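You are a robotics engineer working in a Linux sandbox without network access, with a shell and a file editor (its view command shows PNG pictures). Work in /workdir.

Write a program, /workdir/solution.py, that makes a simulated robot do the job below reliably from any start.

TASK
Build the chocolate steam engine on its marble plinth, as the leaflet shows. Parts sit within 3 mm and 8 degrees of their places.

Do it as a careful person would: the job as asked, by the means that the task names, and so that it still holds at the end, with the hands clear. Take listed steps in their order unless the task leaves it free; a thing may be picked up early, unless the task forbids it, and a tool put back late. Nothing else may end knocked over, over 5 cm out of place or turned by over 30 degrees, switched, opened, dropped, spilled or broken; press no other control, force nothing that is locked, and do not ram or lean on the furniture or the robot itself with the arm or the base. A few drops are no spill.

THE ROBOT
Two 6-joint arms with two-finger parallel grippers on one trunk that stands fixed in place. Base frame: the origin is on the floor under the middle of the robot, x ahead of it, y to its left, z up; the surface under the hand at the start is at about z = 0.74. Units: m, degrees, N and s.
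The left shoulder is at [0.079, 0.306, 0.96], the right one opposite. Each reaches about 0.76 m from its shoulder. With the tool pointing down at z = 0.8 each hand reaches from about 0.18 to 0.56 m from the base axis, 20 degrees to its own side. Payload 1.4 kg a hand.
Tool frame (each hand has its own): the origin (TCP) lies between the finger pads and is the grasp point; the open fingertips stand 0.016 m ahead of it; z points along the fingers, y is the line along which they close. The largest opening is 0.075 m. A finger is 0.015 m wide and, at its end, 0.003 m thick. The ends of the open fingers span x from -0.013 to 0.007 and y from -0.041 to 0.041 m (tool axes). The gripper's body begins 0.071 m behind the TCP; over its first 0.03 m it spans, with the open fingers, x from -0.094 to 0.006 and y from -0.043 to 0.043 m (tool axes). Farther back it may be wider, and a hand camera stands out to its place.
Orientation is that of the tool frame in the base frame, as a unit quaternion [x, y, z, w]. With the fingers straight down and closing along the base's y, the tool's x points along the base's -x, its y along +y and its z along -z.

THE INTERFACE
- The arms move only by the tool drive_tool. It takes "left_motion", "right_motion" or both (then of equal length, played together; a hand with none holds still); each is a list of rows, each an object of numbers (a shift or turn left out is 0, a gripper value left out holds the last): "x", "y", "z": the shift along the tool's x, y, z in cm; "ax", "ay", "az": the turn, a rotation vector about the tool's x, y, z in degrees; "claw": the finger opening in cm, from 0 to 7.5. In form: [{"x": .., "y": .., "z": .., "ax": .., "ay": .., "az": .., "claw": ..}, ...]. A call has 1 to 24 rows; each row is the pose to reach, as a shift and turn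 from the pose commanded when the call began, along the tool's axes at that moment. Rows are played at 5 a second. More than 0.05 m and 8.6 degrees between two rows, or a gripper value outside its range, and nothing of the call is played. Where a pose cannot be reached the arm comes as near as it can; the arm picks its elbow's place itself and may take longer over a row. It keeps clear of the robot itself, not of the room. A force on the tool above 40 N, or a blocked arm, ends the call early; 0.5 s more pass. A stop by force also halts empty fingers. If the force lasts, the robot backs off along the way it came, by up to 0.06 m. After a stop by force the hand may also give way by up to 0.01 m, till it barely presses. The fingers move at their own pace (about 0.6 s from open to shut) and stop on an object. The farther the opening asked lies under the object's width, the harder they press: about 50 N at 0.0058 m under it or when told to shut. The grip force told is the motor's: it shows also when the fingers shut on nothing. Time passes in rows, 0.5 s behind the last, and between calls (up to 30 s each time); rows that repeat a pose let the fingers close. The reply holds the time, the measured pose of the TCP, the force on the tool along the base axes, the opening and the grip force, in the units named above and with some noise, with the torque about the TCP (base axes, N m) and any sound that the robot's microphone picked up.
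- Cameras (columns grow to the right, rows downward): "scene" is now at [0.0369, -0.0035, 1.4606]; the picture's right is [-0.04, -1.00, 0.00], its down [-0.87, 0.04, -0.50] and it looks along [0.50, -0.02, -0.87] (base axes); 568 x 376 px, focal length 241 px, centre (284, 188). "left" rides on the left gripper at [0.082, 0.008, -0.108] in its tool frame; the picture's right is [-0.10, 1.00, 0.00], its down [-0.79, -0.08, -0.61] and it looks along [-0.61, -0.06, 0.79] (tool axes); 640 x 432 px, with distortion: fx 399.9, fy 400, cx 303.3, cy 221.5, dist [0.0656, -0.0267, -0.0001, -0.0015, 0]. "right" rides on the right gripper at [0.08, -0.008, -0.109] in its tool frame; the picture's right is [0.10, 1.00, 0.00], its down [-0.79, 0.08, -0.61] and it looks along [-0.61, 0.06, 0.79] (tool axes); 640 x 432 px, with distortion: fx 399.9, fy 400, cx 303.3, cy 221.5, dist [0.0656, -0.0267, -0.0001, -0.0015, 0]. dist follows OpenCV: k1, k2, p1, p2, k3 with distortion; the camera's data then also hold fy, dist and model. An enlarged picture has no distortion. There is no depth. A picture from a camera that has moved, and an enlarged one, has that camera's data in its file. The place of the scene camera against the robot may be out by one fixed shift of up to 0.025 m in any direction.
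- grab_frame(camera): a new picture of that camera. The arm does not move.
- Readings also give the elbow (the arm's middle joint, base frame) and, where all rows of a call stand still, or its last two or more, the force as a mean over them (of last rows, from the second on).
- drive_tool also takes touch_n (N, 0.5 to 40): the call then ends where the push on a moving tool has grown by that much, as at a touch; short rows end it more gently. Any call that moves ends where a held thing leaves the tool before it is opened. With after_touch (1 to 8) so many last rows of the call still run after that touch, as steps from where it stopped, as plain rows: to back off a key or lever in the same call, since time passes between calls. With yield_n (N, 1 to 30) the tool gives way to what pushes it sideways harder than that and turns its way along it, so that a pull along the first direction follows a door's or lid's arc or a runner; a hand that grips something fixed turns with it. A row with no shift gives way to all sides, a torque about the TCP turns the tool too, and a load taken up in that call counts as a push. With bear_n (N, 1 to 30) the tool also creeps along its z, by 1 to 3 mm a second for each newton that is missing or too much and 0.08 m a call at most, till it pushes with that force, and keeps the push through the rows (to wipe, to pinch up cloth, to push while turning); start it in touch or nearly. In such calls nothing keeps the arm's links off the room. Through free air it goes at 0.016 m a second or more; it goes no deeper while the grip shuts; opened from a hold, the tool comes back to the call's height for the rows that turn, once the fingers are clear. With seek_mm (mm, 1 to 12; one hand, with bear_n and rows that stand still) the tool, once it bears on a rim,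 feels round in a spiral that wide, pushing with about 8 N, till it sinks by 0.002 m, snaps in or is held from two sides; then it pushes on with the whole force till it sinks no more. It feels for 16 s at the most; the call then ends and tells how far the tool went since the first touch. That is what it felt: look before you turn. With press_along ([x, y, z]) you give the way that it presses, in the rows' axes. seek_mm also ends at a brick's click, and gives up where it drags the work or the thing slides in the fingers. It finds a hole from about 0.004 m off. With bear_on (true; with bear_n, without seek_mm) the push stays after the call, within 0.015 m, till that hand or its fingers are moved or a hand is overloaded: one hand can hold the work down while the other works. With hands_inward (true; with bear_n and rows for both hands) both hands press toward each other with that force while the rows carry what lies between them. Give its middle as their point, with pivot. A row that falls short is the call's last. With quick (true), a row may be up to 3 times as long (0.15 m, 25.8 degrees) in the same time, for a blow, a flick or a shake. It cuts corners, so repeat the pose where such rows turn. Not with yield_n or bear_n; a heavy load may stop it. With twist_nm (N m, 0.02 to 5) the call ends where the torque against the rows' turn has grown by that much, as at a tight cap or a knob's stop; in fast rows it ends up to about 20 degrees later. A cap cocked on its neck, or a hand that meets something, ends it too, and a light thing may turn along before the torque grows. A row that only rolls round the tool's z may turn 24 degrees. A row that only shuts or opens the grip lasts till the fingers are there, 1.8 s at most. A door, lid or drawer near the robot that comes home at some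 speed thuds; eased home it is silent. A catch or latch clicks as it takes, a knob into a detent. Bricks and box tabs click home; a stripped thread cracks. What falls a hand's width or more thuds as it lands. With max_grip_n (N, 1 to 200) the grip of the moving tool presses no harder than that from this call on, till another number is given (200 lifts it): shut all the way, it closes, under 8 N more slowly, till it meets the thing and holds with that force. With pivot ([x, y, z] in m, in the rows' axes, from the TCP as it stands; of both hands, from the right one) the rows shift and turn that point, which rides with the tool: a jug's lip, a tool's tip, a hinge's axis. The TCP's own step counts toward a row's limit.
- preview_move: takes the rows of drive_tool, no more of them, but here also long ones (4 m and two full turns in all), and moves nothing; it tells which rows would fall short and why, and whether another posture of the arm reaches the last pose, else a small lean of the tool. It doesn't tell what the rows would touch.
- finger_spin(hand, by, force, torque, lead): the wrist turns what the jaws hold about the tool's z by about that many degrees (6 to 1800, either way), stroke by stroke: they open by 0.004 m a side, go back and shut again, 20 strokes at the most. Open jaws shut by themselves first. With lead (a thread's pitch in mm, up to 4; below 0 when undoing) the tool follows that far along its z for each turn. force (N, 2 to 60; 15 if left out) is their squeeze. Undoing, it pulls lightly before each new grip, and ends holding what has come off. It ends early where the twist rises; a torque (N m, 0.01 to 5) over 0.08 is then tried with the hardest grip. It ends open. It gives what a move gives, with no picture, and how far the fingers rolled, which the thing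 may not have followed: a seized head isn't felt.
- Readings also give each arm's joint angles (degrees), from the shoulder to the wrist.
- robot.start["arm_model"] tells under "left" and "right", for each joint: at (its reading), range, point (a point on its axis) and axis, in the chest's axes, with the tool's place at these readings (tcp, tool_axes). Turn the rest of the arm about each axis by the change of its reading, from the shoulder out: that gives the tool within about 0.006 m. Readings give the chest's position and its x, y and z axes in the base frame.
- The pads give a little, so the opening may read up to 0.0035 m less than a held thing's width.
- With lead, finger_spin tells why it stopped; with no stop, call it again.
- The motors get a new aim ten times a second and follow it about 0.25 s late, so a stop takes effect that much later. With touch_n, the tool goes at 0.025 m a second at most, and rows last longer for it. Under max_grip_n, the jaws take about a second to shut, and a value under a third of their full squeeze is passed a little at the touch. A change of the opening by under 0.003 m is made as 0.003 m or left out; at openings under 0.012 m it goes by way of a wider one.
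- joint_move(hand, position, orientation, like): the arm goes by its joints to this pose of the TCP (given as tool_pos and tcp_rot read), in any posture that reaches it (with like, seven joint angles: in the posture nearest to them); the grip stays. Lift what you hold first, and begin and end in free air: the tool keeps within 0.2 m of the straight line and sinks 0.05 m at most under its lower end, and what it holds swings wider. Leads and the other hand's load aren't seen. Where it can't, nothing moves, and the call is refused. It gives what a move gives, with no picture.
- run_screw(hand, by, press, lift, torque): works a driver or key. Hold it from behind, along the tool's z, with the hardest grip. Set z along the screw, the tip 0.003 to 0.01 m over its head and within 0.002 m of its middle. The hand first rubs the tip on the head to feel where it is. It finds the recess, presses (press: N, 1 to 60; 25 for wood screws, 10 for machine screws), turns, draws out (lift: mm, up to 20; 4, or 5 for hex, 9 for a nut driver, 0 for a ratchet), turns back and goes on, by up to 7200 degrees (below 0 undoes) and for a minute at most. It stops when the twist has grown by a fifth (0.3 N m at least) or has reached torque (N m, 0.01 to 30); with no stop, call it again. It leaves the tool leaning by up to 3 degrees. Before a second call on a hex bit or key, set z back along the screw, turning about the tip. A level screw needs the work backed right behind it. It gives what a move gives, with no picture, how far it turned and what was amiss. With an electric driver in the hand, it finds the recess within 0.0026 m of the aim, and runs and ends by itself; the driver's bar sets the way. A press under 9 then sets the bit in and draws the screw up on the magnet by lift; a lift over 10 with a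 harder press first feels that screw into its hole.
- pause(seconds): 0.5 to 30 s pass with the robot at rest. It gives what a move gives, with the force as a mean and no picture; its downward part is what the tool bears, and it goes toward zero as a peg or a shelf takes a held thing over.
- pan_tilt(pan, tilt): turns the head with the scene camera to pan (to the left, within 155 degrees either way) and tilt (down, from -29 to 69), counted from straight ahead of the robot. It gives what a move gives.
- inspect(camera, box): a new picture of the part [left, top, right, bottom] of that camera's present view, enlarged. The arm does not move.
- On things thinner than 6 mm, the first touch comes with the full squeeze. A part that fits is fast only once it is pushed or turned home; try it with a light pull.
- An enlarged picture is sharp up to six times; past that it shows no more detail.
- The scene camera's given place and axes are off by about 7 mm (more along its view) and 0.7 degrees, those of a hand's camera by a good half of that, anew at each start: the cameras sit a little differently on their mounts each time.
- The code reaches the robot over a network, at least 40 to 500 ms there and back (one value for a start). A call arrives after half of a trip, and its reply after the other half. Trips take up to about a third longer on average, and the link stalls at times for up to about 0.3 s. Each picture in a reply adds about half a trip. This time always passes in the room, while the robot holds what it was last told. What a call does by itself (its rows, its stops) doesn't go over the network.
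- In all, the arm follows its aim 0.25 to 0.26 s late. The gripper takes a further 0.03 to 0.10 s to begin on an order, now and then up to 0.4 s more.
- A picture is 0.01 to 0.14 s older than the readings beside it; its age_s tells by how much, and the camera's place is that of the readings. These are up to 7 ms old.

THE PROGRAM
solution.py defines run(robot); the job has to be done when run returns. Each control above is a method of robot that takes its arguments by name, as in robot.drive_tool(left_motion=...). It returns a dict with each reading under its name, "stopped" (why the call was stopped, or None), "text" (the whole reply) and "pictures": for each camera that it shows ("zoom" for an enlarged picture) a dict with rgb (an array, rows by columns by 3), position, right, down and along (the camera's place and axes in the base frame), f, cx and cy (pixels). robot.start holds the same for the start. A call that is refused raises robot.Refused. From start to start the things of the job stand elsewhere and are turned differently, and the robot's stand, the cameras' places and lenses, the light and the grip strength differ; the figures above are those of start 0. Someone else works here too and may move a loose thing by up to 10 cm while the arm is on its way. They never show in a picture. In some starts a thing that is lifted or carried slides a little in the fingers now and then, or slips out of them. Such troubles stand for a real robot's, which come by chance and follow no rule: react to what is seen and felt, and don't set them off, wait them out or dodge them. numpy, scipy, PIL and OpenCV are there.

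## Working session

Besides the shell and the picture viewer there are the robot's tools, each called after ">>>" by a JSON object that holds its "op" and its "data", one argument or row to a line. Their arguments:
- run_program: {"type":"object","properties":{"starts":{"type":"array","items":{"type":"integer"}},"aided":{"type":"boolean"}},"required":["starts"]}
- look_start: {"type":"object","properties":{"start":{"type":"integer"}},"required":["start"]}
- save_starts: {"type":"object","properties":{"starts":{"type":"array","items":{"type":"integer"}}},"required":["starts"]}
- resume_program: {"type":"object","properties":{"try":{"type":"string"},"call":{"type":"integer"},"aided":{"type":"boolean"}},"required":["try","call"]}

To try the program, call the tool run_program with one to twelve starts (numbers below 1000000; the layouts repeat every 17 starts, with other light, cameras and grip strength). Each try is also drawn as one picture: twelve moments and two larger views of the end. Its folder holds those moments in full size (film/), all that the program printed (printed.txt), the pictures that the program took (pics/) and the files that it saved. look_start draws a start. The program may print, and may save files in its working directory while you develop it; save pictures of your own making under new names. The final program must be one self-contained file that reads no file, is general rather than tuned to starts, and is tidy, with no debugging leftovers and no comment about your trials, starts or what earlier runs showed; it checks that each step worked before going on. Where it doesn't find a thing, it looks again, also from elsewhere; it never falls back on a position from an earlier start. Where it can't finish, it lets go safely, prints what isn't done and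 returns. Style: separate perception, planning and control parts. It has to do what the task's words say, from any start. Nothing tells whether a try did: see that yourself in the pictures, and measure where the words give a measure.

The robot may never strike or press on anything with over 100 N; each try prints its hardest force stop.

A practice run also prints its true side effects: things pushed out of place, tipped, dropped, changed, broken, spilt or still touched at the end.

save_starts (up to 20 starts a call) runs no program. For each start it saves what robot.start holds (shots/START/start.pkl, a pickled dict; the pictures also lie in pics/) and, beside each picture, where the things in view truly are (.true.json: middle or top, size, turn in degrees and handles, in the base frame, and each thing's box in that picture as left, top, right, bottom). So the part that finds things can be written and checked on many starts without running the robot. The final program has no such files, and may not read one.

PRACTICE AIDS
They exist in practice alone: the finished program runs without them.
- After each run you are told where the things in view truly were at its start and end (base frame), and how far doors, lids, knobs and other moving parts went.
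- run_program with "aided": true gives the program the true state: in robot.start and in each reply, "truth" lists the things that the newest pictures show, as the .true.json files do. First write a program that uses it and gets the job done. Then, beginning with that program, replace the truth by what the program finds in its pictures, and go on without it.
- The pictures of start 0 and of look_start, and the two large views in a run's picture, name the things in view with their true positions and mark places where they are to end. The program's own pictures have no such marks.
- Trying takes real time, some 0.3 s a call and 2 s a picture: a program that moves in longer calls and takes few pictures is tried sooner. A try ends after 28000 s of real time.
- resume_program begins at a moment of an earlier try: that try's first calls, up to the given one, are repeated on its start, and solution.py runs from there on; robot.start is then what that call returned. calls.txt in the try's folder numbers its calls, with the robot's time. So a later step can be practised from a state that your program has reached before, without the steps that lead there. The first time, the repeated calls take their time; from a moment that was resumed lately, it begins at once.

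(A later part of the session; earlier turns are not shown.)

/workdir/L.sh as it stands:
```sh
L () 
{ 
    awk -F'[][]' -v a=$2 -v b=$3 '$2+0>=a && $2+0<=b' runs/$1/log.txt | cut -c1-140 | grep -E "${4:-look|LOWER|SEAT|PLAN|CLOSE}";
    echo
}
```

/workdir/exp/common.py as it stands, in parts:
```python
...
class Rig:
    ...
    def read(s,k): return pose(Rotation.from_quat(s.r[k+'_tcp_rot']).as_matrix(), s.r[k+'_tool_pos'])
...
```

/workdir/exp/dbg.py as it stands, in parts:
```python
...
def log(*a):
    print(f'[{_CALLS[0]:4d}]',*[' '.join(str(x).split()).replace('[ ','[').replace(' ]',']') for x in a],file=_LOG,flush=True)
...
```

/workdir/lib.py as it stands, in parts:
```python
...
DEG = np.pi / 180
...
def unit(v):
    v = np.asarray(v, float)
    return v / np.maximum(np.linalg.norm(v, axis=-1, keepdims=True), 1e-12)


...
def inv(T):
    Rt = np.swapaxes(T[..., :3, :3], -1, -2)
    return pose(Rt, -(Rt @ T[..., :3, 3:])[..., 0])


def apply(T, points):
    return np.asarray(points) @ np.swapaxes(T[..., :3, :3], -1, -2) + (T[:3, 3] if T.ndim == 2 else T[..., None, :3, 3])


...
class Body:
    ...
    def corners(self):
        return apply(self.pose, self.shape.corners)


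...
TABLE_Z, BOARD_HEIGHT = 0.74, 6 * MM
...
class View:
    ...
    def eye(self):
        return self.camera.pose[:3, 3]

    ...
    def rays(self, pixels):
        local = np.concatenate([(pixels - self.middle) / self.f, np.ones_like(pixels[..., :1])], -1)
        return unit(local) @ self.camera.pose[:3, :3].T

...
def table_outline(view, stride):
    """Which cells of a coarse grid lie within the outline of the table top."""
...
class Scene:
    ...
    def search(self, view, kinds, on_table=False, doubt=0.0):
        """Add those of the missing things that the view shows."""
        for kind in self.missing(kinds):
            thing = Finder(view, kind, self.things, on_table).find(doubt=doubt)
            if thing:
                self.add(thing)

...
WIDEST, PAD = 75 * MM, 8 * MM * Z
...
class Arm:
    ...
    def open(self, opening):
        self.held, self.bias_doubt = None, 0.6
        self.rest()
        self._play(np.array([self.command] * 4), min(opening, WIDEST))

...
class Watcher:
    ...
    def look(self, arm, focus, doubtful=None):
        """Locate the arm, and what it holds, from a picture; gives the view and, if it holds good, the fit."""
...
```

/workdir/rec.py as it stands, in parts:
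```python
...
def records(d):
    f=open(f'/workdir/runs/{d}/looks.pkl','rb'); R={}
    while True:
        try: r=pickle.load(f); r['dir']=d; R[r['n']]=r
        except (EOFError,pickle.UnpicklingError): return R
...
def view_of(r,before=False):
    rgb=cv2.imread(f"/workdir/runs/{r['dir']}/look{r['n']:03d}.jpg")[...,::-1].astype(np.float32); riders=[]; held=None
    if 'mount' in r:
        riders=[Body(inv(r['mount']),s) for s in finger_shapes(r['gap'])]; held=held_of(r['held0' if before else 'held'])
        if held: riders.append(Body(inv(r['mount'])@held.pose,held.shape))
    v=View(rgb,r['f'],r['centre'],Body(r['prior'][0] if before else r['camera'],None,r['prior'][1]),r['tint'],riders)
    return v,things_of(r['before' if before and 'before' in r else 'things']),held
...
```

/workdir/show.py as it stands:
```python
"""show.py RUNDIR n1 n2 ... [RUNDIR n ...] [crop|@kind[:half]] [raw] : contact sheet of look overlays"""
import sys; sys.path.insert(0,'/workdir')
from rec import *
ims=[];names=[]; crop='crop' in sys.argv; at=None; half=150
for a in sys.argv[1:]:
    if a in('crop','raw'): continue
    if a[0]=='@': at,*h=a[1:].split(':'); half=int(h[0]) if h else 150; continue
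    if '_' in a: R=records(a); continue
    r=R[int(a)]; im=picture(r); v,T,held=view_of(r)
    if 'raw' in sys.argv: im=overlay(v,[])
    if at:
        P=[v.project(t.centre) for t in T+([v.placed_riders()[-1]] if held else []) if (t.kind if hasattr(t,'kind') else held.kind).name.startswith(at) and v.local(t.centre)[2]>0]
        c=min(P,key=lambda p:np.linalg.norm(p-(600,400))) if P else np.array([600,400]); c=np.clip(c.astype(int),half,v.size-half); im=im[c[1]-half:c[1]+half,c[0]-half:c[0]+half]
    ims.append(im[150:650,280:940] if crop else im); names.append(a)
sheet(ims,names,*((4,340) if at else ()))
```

View /workdir/tmp/a.png

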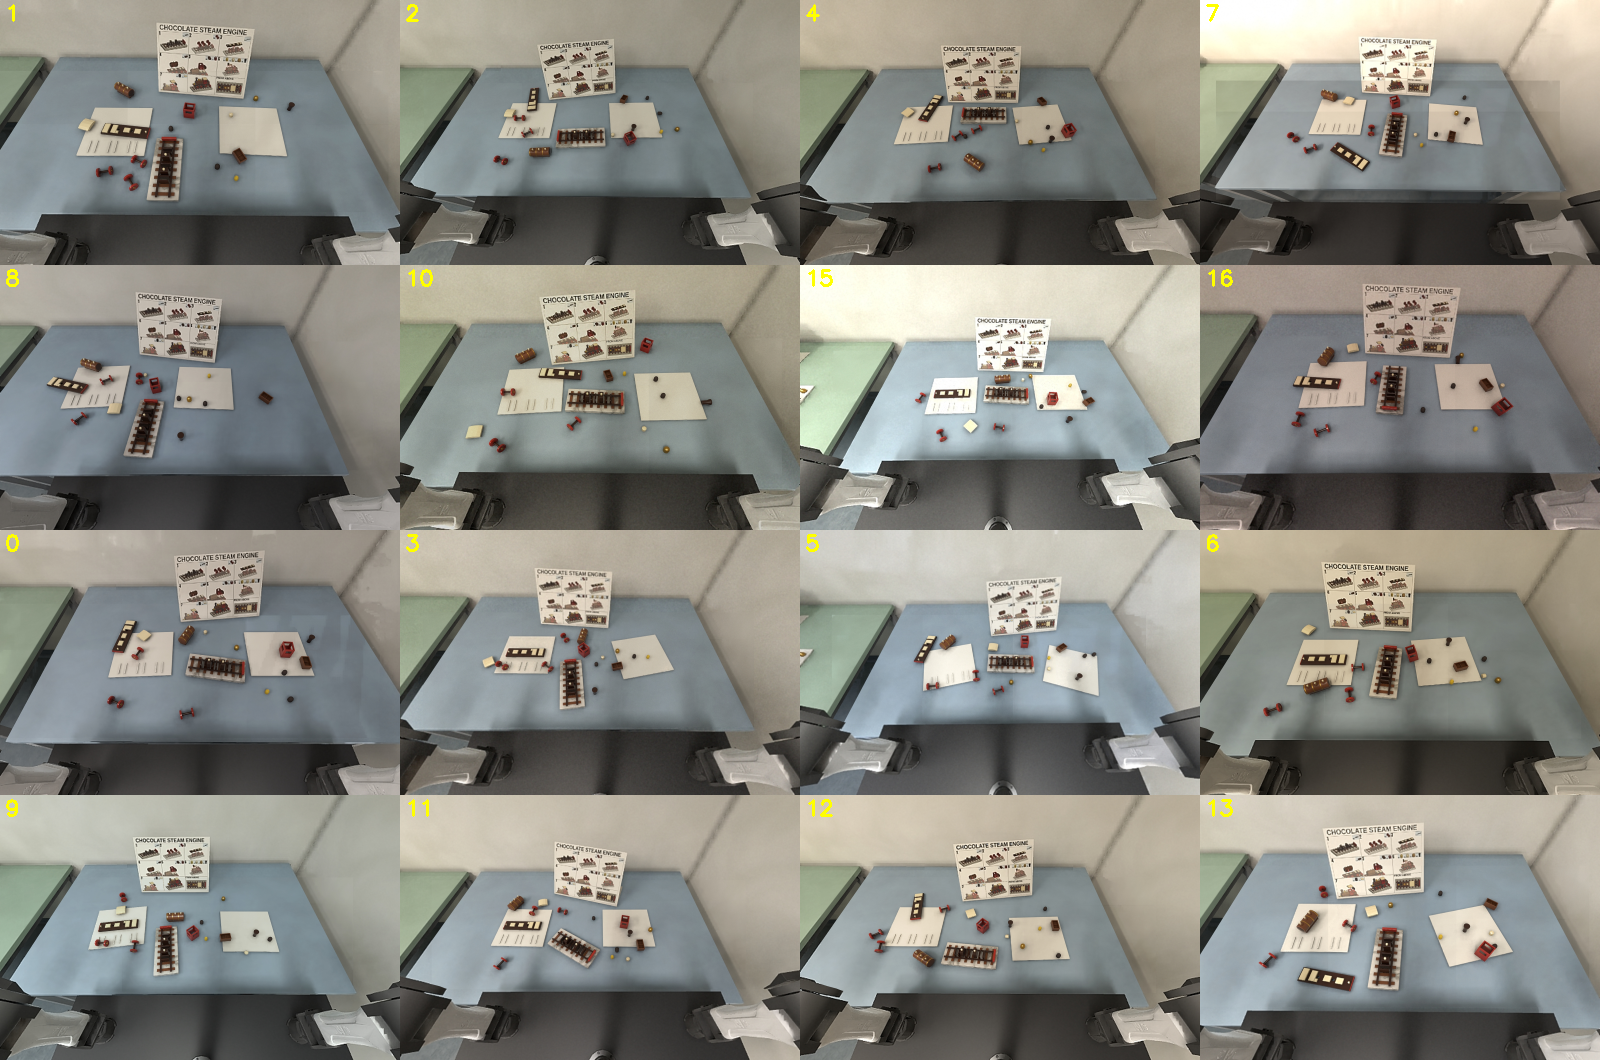

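```bash
cd /workdir && cat > tmp/t.py <<'E'
from rec import *
import os
for s in (1,2,4,7,8,10,15,16,17,20,22,23,26,28,29,30):
    d=os.path.basename(sorted(glob.glob(f'runs/0[12][17]_start{s}'))[-1]); v,T,_=view_of(records(d)[1])
    px=(np.argwhere(table_outline(v,8))[:,::-1]+.5)*8; r=v.rays(px); P=v.eye+r*((TABLE_Z-v.eye[2])/r[:,2:])
    ys=[t.corners[:,1] for t in T]; mid=P[(P[:,0]>.3)&(P[:,0]<.7)]
    print(s%17,'x',P[:,0].min().round(2),P[:,0].max().round(2),'y',mid[:,1].min().round(2),mid[:,1].max().round(2),'things',round(min(map(min,ys)),2),round(max(map(max,ys)),2))
E
python3 -c "exec(open('tmp/t.py').read())"; . ./L.sh; L 021_start2 288 392 "look|LOWER|PLAN|settle|PRESS|NARROW|engine" | cut -c1-125; L 021_start2 615 660 .
```

```text
1 x 0.13 1.05 y -0.7 0.82 things -0.44 0.52
2 x 0.2 1.11 y -0.65 0.91 things -0.43 0.56
4 x 0.18 1.1 y -0.65 0.87 things -0.37 0.57
7 x 0.2 1.15 y -0.71 0.81 things -0.44 0.57
8 x 0.18 1.07 y -0.55 0.97 things -0.33 0.76
10 x 0.14 1.06 y -0.72 0.8 things -0.47 0.54
15 x 0.14 1.06 y -0.8 0.77 things -0.52 0.47
16 x 0.2 1.11 y -0.75 0.76 things -0.47 0.47
0 x 0.11 1.08 y -0.82 0.75 things -0.54 0.41
3 x 0.18 1.08 y -0.65 0.9 things -0.38 0.62
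5 x 0.13 1.05 y -0.81 0.74 things -0.55 0.48
6 x 0.15 1.04 y -0.71 0.81 things -0.42 0.52
9 x 0.19 1.1 y -0.65 0.9 things -0.38 0.59
11 x 0.14 1.04 y -0.61 0.92 things -0.29 0.57
12 x 0.15 1.05 y -0.61 0.92 things -0.33 0.66
13 x 0.12 1.04 y -0.71 0.81 things -0.45 0.54
[ 289] look55 d=0.6mm 0.1deg sup 0.93  
[ 296] look56 d=0.5mm 0.2deg sup 0.96  held 0.93/246 [-1.8 1.7 1.1 5.1 -0.7 -6.5]
[ 296] PLAN bunker in hand -> r cost 5.1/0 w35 seat5 (459,180,837) 60v yaw169 0s
[ 300] look57 d=4.5mm 0.8deg sup 0.83 whee:0.31/35 held 0.90/191 [-0.3 0. 0.5 -0. -0.1 0.1]
[ 302] settle True n=1 to [0.1 -0.6 -0.3] 0.3
[ 305] look58 d=0.6mm 0.1deg sup 0.83  held 0.89/241 [0. -0. 0. -0. -0.1 0.]
[ 307] PRESS -2.5 went [-0.1 -0. -1.1] F=[-1. -0. 2.]
[ 311] look59 d=0.6mm 0.1deg sup 0.87  held 0.85/209 [0.1 -0.2 0.1 -0.3 -0.1 0.4]
[ 311] LOWERED False [2.4 -2.4 6.9] 1.5
[ 316] settle False n=3 to [-0. 0.5 1.6] 0.2
[ 319] look60 d=0.6mm 0.1deg sup 0.85  held 0.86/208 [-0.1 0. -0. -0. 0.1 -0.]
[ 321] PRESS -2.5 went [-0.2 -0.6 -0.7] F=[-0. 1. 2.]
[ 325] look61 d=0.3mm 0.1deg sup 0.85  held 0.89/166 [-0.1 0.1 0.8 2. -1.4 1.8]
[ 325] LOWERED False [-1.2 -2. 6.9] 3.5
[ 327] settle True n=1 to [0.2 -0.2 -0.6] 0.3
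[ 330] look62 d=1.5mm 0.1deg sup 0.81  held 0.80/151 [-0.2 0.2 0.3 1.3 -0.2 0.9]
[ 332] settle True n=2 to [0.2 -0.3 -1.] 0.3
[ 335] look63 d=0.3mm 0.0deg sup 0.80  held 0.91/167 [-0.3 0.1 0.4 0.6 0.2 0.4]
[ 337] PRESS -2.5 went [-0.2 -0. -0.5] F=[0. 1. 3.]
[ 338] PRESS 0.2 went [0.8 -0.7 1.] F=[-1. -1. -1.]
[ 341] look64 d=0.3mm 0.1deg sup 0.86  held 0.85/159 [0.3 -0.4 0.3 0.7 -0. 1.3]
[ 341] LOWERED False [-1.3 -2.9 6.8] 2.0
[ 346] look65 d=1.3mm 0.2deg sup 0.84  held 0.96/165 [-0.6 -0.2 0.3 -1. 1.9 -0.6]
[ 347] settle True n=1 to [-0.1 0.4 -1.2] 0.4
[ 350] look66 d=0.4mm 0.1deg sup 0.85  held 0.85/166 [-0. 0.1 0.1 0.8 -0.2 0.5]
[ 352] PRESS -2.5 went [-2.1 -1.2 -4.3] F=[-1. 0. 0.]
[ 353] PRESS 0.2 went [0.7 0.1 0.8] F=[0. -0. -0.]
[ 356] look67 d=1.4mm 0.1deg sup 0.88  held 0.90/321 [0.7 -0.6 0.5 -5.3 -6.7 -3.6]
[ 356] LOWERED False [1.9 -0.9 3.5] 9.1
[ 361] settle False n=3 to [-0.9 -1. -1.7] 0.4
[ 364] look68 d=1.2mm 0.2deg sup 0.86  held 0.92/256 [0.1 -0. 0.1 0.2 0. 0.6]
[ 366] settle True n=2 to [-0.1 0.2 -0.7] 0.2
[ 369] look69 d=0.5mm 0.1deg sup 0.86  held 0.91/256 [0.1 -0. 0. 0.2 -0. 0.4]
[ 371] PRESS -2.5 went [-1.5 -0.2 -1.9] F=[-1. -0. 3.]
[ 372] PRESS 0.2 went [0.4 0.5 0.9] F=[0. -1. -0.]
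[ 375] look70 d=1.2mm 0.1deg sup 0.84  held 0.96/142 [0.1 -0.6 0.2 -1. -0. 1.]
[ 375] LOWERED False [2.5 -2.7 7.3] 2.6
[ 380] settle False n=3 to [0.4 1.3 2.9] 0.2
[ 383] look71 d=0.5mm 0.1deg sup 0.85  held 0.95/142 [0. -0. 0. -0. -0.1 0.]
[ 384] settle True n=1 to [0. 0. -0.1] 0.1
[ 387] look72 d=0.1mm 0.1deg sup 0.86  held 0.96/141 [-0. 0. 0. 0. -0.1 0.1]
[ 389] PRESS -2.5 went [-1.7 -0.2 -3.9] F=[-0. -2. 2.]
[ 390] PRESS 0.2 went [0.7 -0.1 0.7] F=[0. -1. 0.]

[ 616] look114 d=3.4mm 0.1deg sup 0.91  held 0.94/120 [-0.1 0. -0. -0.1 0.2 -0.]
[ 617] line miss [0.3 -0.1 -1.9] 0.3 F=[-1. -0. -1.]
[ 618] settle True n=1 to [0.4 0.4 0.1] 0.1
[ 621] look115 d=0.4mm 0.0deg sup 0.90  held 0.92/122 [-0. 0. 0. -0.1 0.4 -0.]
[ 622] line miss [0.3 0.5 0.3] 0.4 F=[1. 0. -0.]
[ 623] line miss [-0.1 0.7 -1.3] 0.3 F=[-2. 1. 0.]
[ 626] look116 d=0.5mm 0.0deg sup 0.92  held 0.86/78 [-0. -0.1 -0. 0.1 -0.3 0.]
[ 626] LOWERED True [-0.3 -0.6 1.1] 0.0
[ 629] line miss [0.1 0.3 1.4] 0.2 F=[-0. -0. -1.]
[ 632] look117 d=2.0mm 0.1deg sup 0.88  
[ 632] SEATED True steam dome [-0. -0.9 -0.] 0.2
[ 632] PLAN sand dome (505,-65,747) 1^ yaw0 -> l cost 2.2/1 w18 seat10 (485,96,878) 30v yaw-179 from (502,-60,767) 30v yaw120 0s
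[ 634] travel l q=[-39 54 65 31 -8 17] miss [1.4 0.3 -1.7] 0.2
[ 637] look118 d=4.4mm 0.5deg sup 0.43 foot:0.48/123 boil:0.26/223 lamp:0.16/44 funn:0.38/170 
[ 637] identified sand dome [1.8 3.9 -0.8] 1.6 views 1
[ 638] line miss [0.4 0.1 -1.1] 0.2 F=[-5. 4. 1.]
[ 641] look119 d=0.6mm 0.2deg sup 0.00 NO FIT 
[ 641] TROUBLE the sand dome has moved
[ 642] line miss [0.6 -0.6 0.8] 0.4 F=[0. -1. -0.]
[ 644] travel l q=[80 -10 112 70 0 0] miss [-0.1 -0.6 -2.5] 0.1
[ 652] ENGINE moved 0.0
[ 652] FORGOT []
[ 652] SURVEY120 missing []
[ 652] INSPECT
[ 654] travel l q=[-36 32 68 71 14 48] miss [-0.2 0.6 -0.3] 0.3
[ 657] look121 d=1.9mm 0.3deg sup 0.89  
[ 657] verdict lamp None (0.0, 0) False False
[ 658] travel l q=[-20 24 80 63 -7 -73] miss [-0.5 0.5 -0.6] 0.3
```

```bash
cd /workdir && python3 -c "import sys; sys.argv=['x','021_start2','118','119','55','56','58','59']; exec(open('show.py').read())"; . ./L.sh; L 021_start2 276 296 "look|PLAN|CLOSE|ident"; L 021_start2 392 400 .;  L 021_start2 668 680 "look|PLAN|CLOSE|ident"
```

```text
[ 280] look53 d=3.7mm 0.4deg sup 0.95  
[ 280] identified bunker [-0.6 1.5 1.] 1.2 views 1
[ 284] look54 d=1.3mm 0.1deg sup 0.91  
[ 289] look55 d=0.6mm 0.1deg sup 0.93  
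[ 292] CLOSE gap 33.6 F 13.3 moved [-1.3 0.6 0.1]
[ 296] look56 d=0.5mm 0.2deg sup 0.96  held 0.93/246 [-1.8 1.7 1.1 5.1 -0.7 -6.5]
[ 296] PLAN bunker in hand -> r cost 5.1/0 w35 seat5 (459,180,837) 60v yaw169 0s

[ 393] look73 d=0.2mm 0.1deg sup 0.85  held 0.90/139 [-0.2 0.1 -0.1 0.3 0.1 -0.1]
[ 393] LOWERED True [2.1 1.5 0.6] 0.9
[ 396] line miss [0.9 1. 3.7] 0.6 F=[1. 0. -0.]
[ 399] look74 d=0.6mm 0.1deg sup 0.86  
[ 399] SEATED True bunker [1.1 -0.9 -0.1] 2.5
[ 399] PLAN cab (474,-147,743) 7^ yaw114 -> l cost 1.7/1 w48 seat6 (489,145,833) 30v yaw92 from (471,-145,765) 34v yaw110 0s

[ 670] look124 d=0.9mm 0.2deg sup 0.95  
[ 670] identified sand dome [-0.6 -0.5 0.5] 0.8 views 1
[ 675] look125 d=0.5mm 0.0deg sup 0.95  
[ 679] look126 d=0.1mm 0.1deg sup 0.00 NO FIT 
```

View /workdir/tmp/a.png

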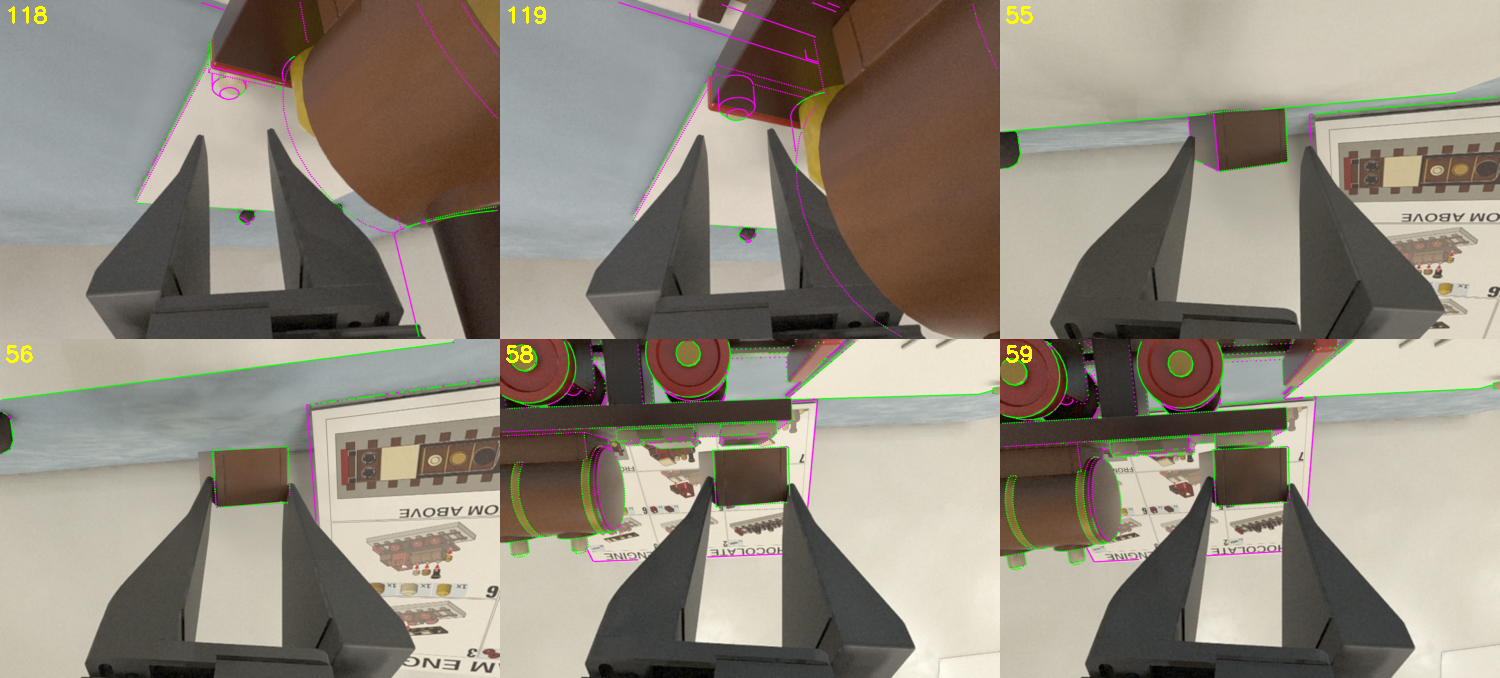

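```bash
cd /workdir && grep -n "def may_show" -A4 src/50_pictures.py; sed -n 81,98p src/30_solids.py; cat > tmp/t.py <<'E'
from rec import *
import re,os
rows=[]
for d in sorted(glob.glob('runs/01[67]_start*')+glob.glob('runs/02[1-9]_start*')):
    R=records(os.path.basename(d)); fails=0; n=None
    for l in open(d+'/log.txt'):
        if m:=re.search(r'look(\d+)',l): n=int(m[1])
        if 'LOWERED False' in l: fails+=1
        if 'LOWERED True' in l or ("TROUBLE" in l and fails):
            r=R[n]
            if r.get('held'):
                tool=r['camera']@inv(r['mount']); s=unit(r['camera'][:3,3]-apply(tool,PAD))
                rows.append((s[2],fails,np.arccos(-tool[2,2])/DEG,r['held'][0],os.path.basename(d)))
            fails=0
A=np.array([r[:3] for r in rows])
for a,b in zip([-1,.1,.25,.4,.55,.7,.85],[.1,.25,.4,.55,.7,.85,1.1]):
    k=(A[:,0]>a)&(A[:,0]<=b); print(a,b,k.sum(),'with fails',(A[k,1]>0).sum(),'fails',A[k,1].sum())
for r in sorted(rows):
    if r[1]: print(f'{r[0]:.2f} {r[1]} tilt {r[2]:.0f}',*r[3:])
E
python3 -c "exec(open('tmp/t.py').read())"; . ./L.sh; L 021_start4 136 175 "look|PLAN|TROUB|ENG|SURV|ident|CLOSE|travel"; L 021_start4 348 385 "look|PLAN|TROUB|ENG|SURV|ident|CLOSE|STOP";  L 021_start4 490 520 .
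```

```text
97:    def may_show(self, body):
98-        pixels = self.project(body.corners)
99-        return self.local(body.centre)[2] > 0 and (pixels.max(0) > 0).all() and (pixels.min(0) < self.size).all()
100-
101-    def placed_riders(self):
    def cast(self, origin, rays, hits, owner):
        """Enter into hits where these unit rays (in the shape's frame) meet the shape first."""
        towards = self.centres - origin
        reach = np.sqrt(np.maximum(np.sum(towards ** 2, 1) - self.radii ** 2, 0))
        near = towards @ rays.T >= np.where(reach > 0, reach, -np.inf)[:, None]
        for k in np.flatnonzero(near.any(1)):
            piece, index = self.pieces[k], np.flatnonzero(near[k])
            gap = piece.offsets - piece.normals @ origin
            front = gap < 0
            if not front.any():
                continue
            nearness = (piece.normals / np.where(np.abs(gap) < 1e-9, 1e-9, gap)[:, None]) @ rays[index].T
            entry = nearness[front].min(0)
            met = (entry > nearness[~front].max(0)) & (entry > hits.nearness[index])
            index = index[met]
            hits.nearness[index], hits.material[index], hits.owner[index] = entry[met], piece.material, owner
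            hits.normal[index] = piece.normals[front][nearness[front][:, met].argmin(0)]

-1 0.1 15 with fails 4 fails 16.0
0.1 0.25 30 with fails 3 fails 13.0
0.25 0.4 3 with fails 0 fails 0.0
0.4 0.55 50 with fails 3 fails 13.0
0.55 0.7 35 with fails 0 fails 0.0
0.7 0.85 76 with fails 3 fails 7.0
0.85 1.1 40 with fails 1 fails 3.0
-0.68 4 tilt 97 truffle 016_start6
-0.12 6 tilt 61 truffle 016_start6
0.02 5 tilt 54 bunker 021_start2
0.07 1 tilt 51 roof 021_start16
0.21 6 tilt 45 wheelset 017_start30
0.24 6 tilt 43 wheelset 017_start30
0.25 1 tilt 42 steam dome 016_start3
0.46 6 tilt 32 wheelset 017_start26
0.46 6 tilt 30 footplate 017_start22
0.50 1 tilt 26 bunker 016_start13
0.71 1 tilt 11 roof 017_start20
0.71 3 tilt 11 lamp 016_start9
0.72 3 tilt 12 lamp 016_start12
0.87 3 tilt 4 truffle 016_start0
[ 136] travel r q=[44 62 61 15 -12 11] miss [0.7 0.7 0.6] 0.3
[ 139] look21 d=1.4mm 0.3deg sup 0.75 boar:0.51/186 
[ 139] identified wheelset [-1.6 -0.7 1.8] 0.8 views 1
[ 143] look22 d=0.5mm 0.1deg sup 0.75 boar:0.55/157 
[ 150] look23 d=0.6mm 0.1deg sup 0.65 boar:0.32/94 roof:0.39/73 
[ 153] CLOSE gap 50.3 F 10.4 moved [0.7 -0.7 0.2]
[ 157] look24 d=0.7mm 0.3deg sup 0.74 boar:0.50/116 held 0.86/423 [-0.2 -0.2 0.1 0.2 -0. 0.2]
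[ 157] PLAN wheelset in hand -> r cost 2.3/0 w51 seat0 (600,20,784) 45v yaw-114 0s
[ 158] travel r q=[26 68 41 35 26 -31] miss [-3.4 0. -4.5] 0.4
[ 161] look25 d=5.7mm 0.2deg sup 0.65 plin:0.25/266 held 0.82/405 [-0.1 0. -0.1 -0.1 -0. 0.]
[ 161] TROUBLE the engine is not where it was
[ 164] travel r q=[-80 -10 112 70 0 0] miss [-0.6 -0.9 -2.2] 0.2
[ 172] ENGINE moved 0.0
[ 172] SURVEY26 missing ['wheelset']
[ 172] PLAN wheelset in hand -> r cost 2.3/0 w51 seat0 (600,20,784) 45v yaw-114 0s
[ 174] travel r q=[26 68 41 36 26 -31] miss [1.2 -1.6 0.4] 0.1

[ 348] look58 d=1.1mm 0.1deg sup 0.98  
[ 354] look59 d=0.7mm 0.1deg sup 0.95  
[ 357] CLOSE gap 52.7 F 23.3 moved [0.4 0.1 -0.1]
[ 361] look60 d=0.8mm 0.1deg sup 0.96  held 0.97/431 [0. -0.1 0.2 -0.1 0.2 0.2]
[ 361] PLAN footplate in hand -> l cost 13.3/0 w54 table (374,-43,755) 40v yaw-180 1s
[ 362] STOP stopped in row 5 (left hand): the held thing left the tool; the commanded pose is now the measured one []
[ 362] TROUBLE the footplate has slipped out of the fingers
[ 372] ENGINE moved 0.0
[ 372] SURVEY61 missing []
[ 372] PLAN footplate (685,404,746) 1^ yaw-14 -> l cost 12.9/1 w54 table (348,325,757) 35v yaw-120 from (680,405,764) 36v yaw166 1s
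[ 376] look62 d=0.6mm 0.1deg sup 0.96  
[ 376] identified footplate [-1.8 -1.5 -0.1] 0.6 views 1
[ 382] look63 d=0.8mm 0.1deg sup 0.98  

[ 492] look84 d=0.8mm 0.1deg sup 0.93  held 0.94/283 [0. 0.1 0. -0. 0. -0.]
[ 495] settle True n=3 to [-0. 0.1 -0.1] 0.1
[ 498] look85 d=0.2mm 0.0deg sup 0.91  held 0.93/287 [0.1 0.1 -0. -0.3 0. 0.]
[ 499] line miss [-0.5 -0.1 -4.5] 0.1 F=[-1. 0. 1.]
[ 500] PRESS -2.5 went [-1.8 1.3 -4.8] F=[1. 0. 1.]
[ 501] PRESS 0.9 went [0.3 -0.7 0.9] F=[1. -1. -1.]
[ 504] look86 d=0.9mm 0.1deg sup 0.91  held 0.93/285 [-0.1 -0.1 -0. 0.3 0.1 0.]
[ 504] LOWERED True [-0.7 1. 0.4] 0.4
[ 507] line miss [0.1 1. -1.8] 0.2 F=[1. -0. -0.]
[ 510] look87 d=0.5mm 0.0deg sup 0.90  
[ 510] SEATED True boiler [-0.5 0.6 0.] 0.2
[ 510] PLAN bunker (744,-246,745) 7^ yaw114 -> r cost 11.8/2 w32 table (401,181,766) 57v yaw-150 from (737,-249,772) 51v yaw-161 4s
[ 512] travel l q=[80 -10 112 70 0 0] miss [0.5 0.9 -2.5] 0.1
[ 514] travel r q=[3 66 53 12 7 -10] miss [1. -5.8 -1.7] 0.6
[ 517] look88 d=1.2mm 0.1deg sup 0.96  
[ 517] identified bunker [82.5 53.3 -5.4] 7.1 views 1
[ 517] PLAN bunker (828,-193,740) 1^ yaw114 -> None 2s
[ 517] TROUBLE there is no way to take the bunker to its place
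[ 519] travel r q=[-80 -10 112 70 0 0] miss [-1.8 1.2 -1.5] 0.3
[ 519] END open ['bunker', 'cab', 'lamp', 'funnel', 'steam dome', 'sand dome', 'truffle', 'truffle', 'roof'] cpu 95
```

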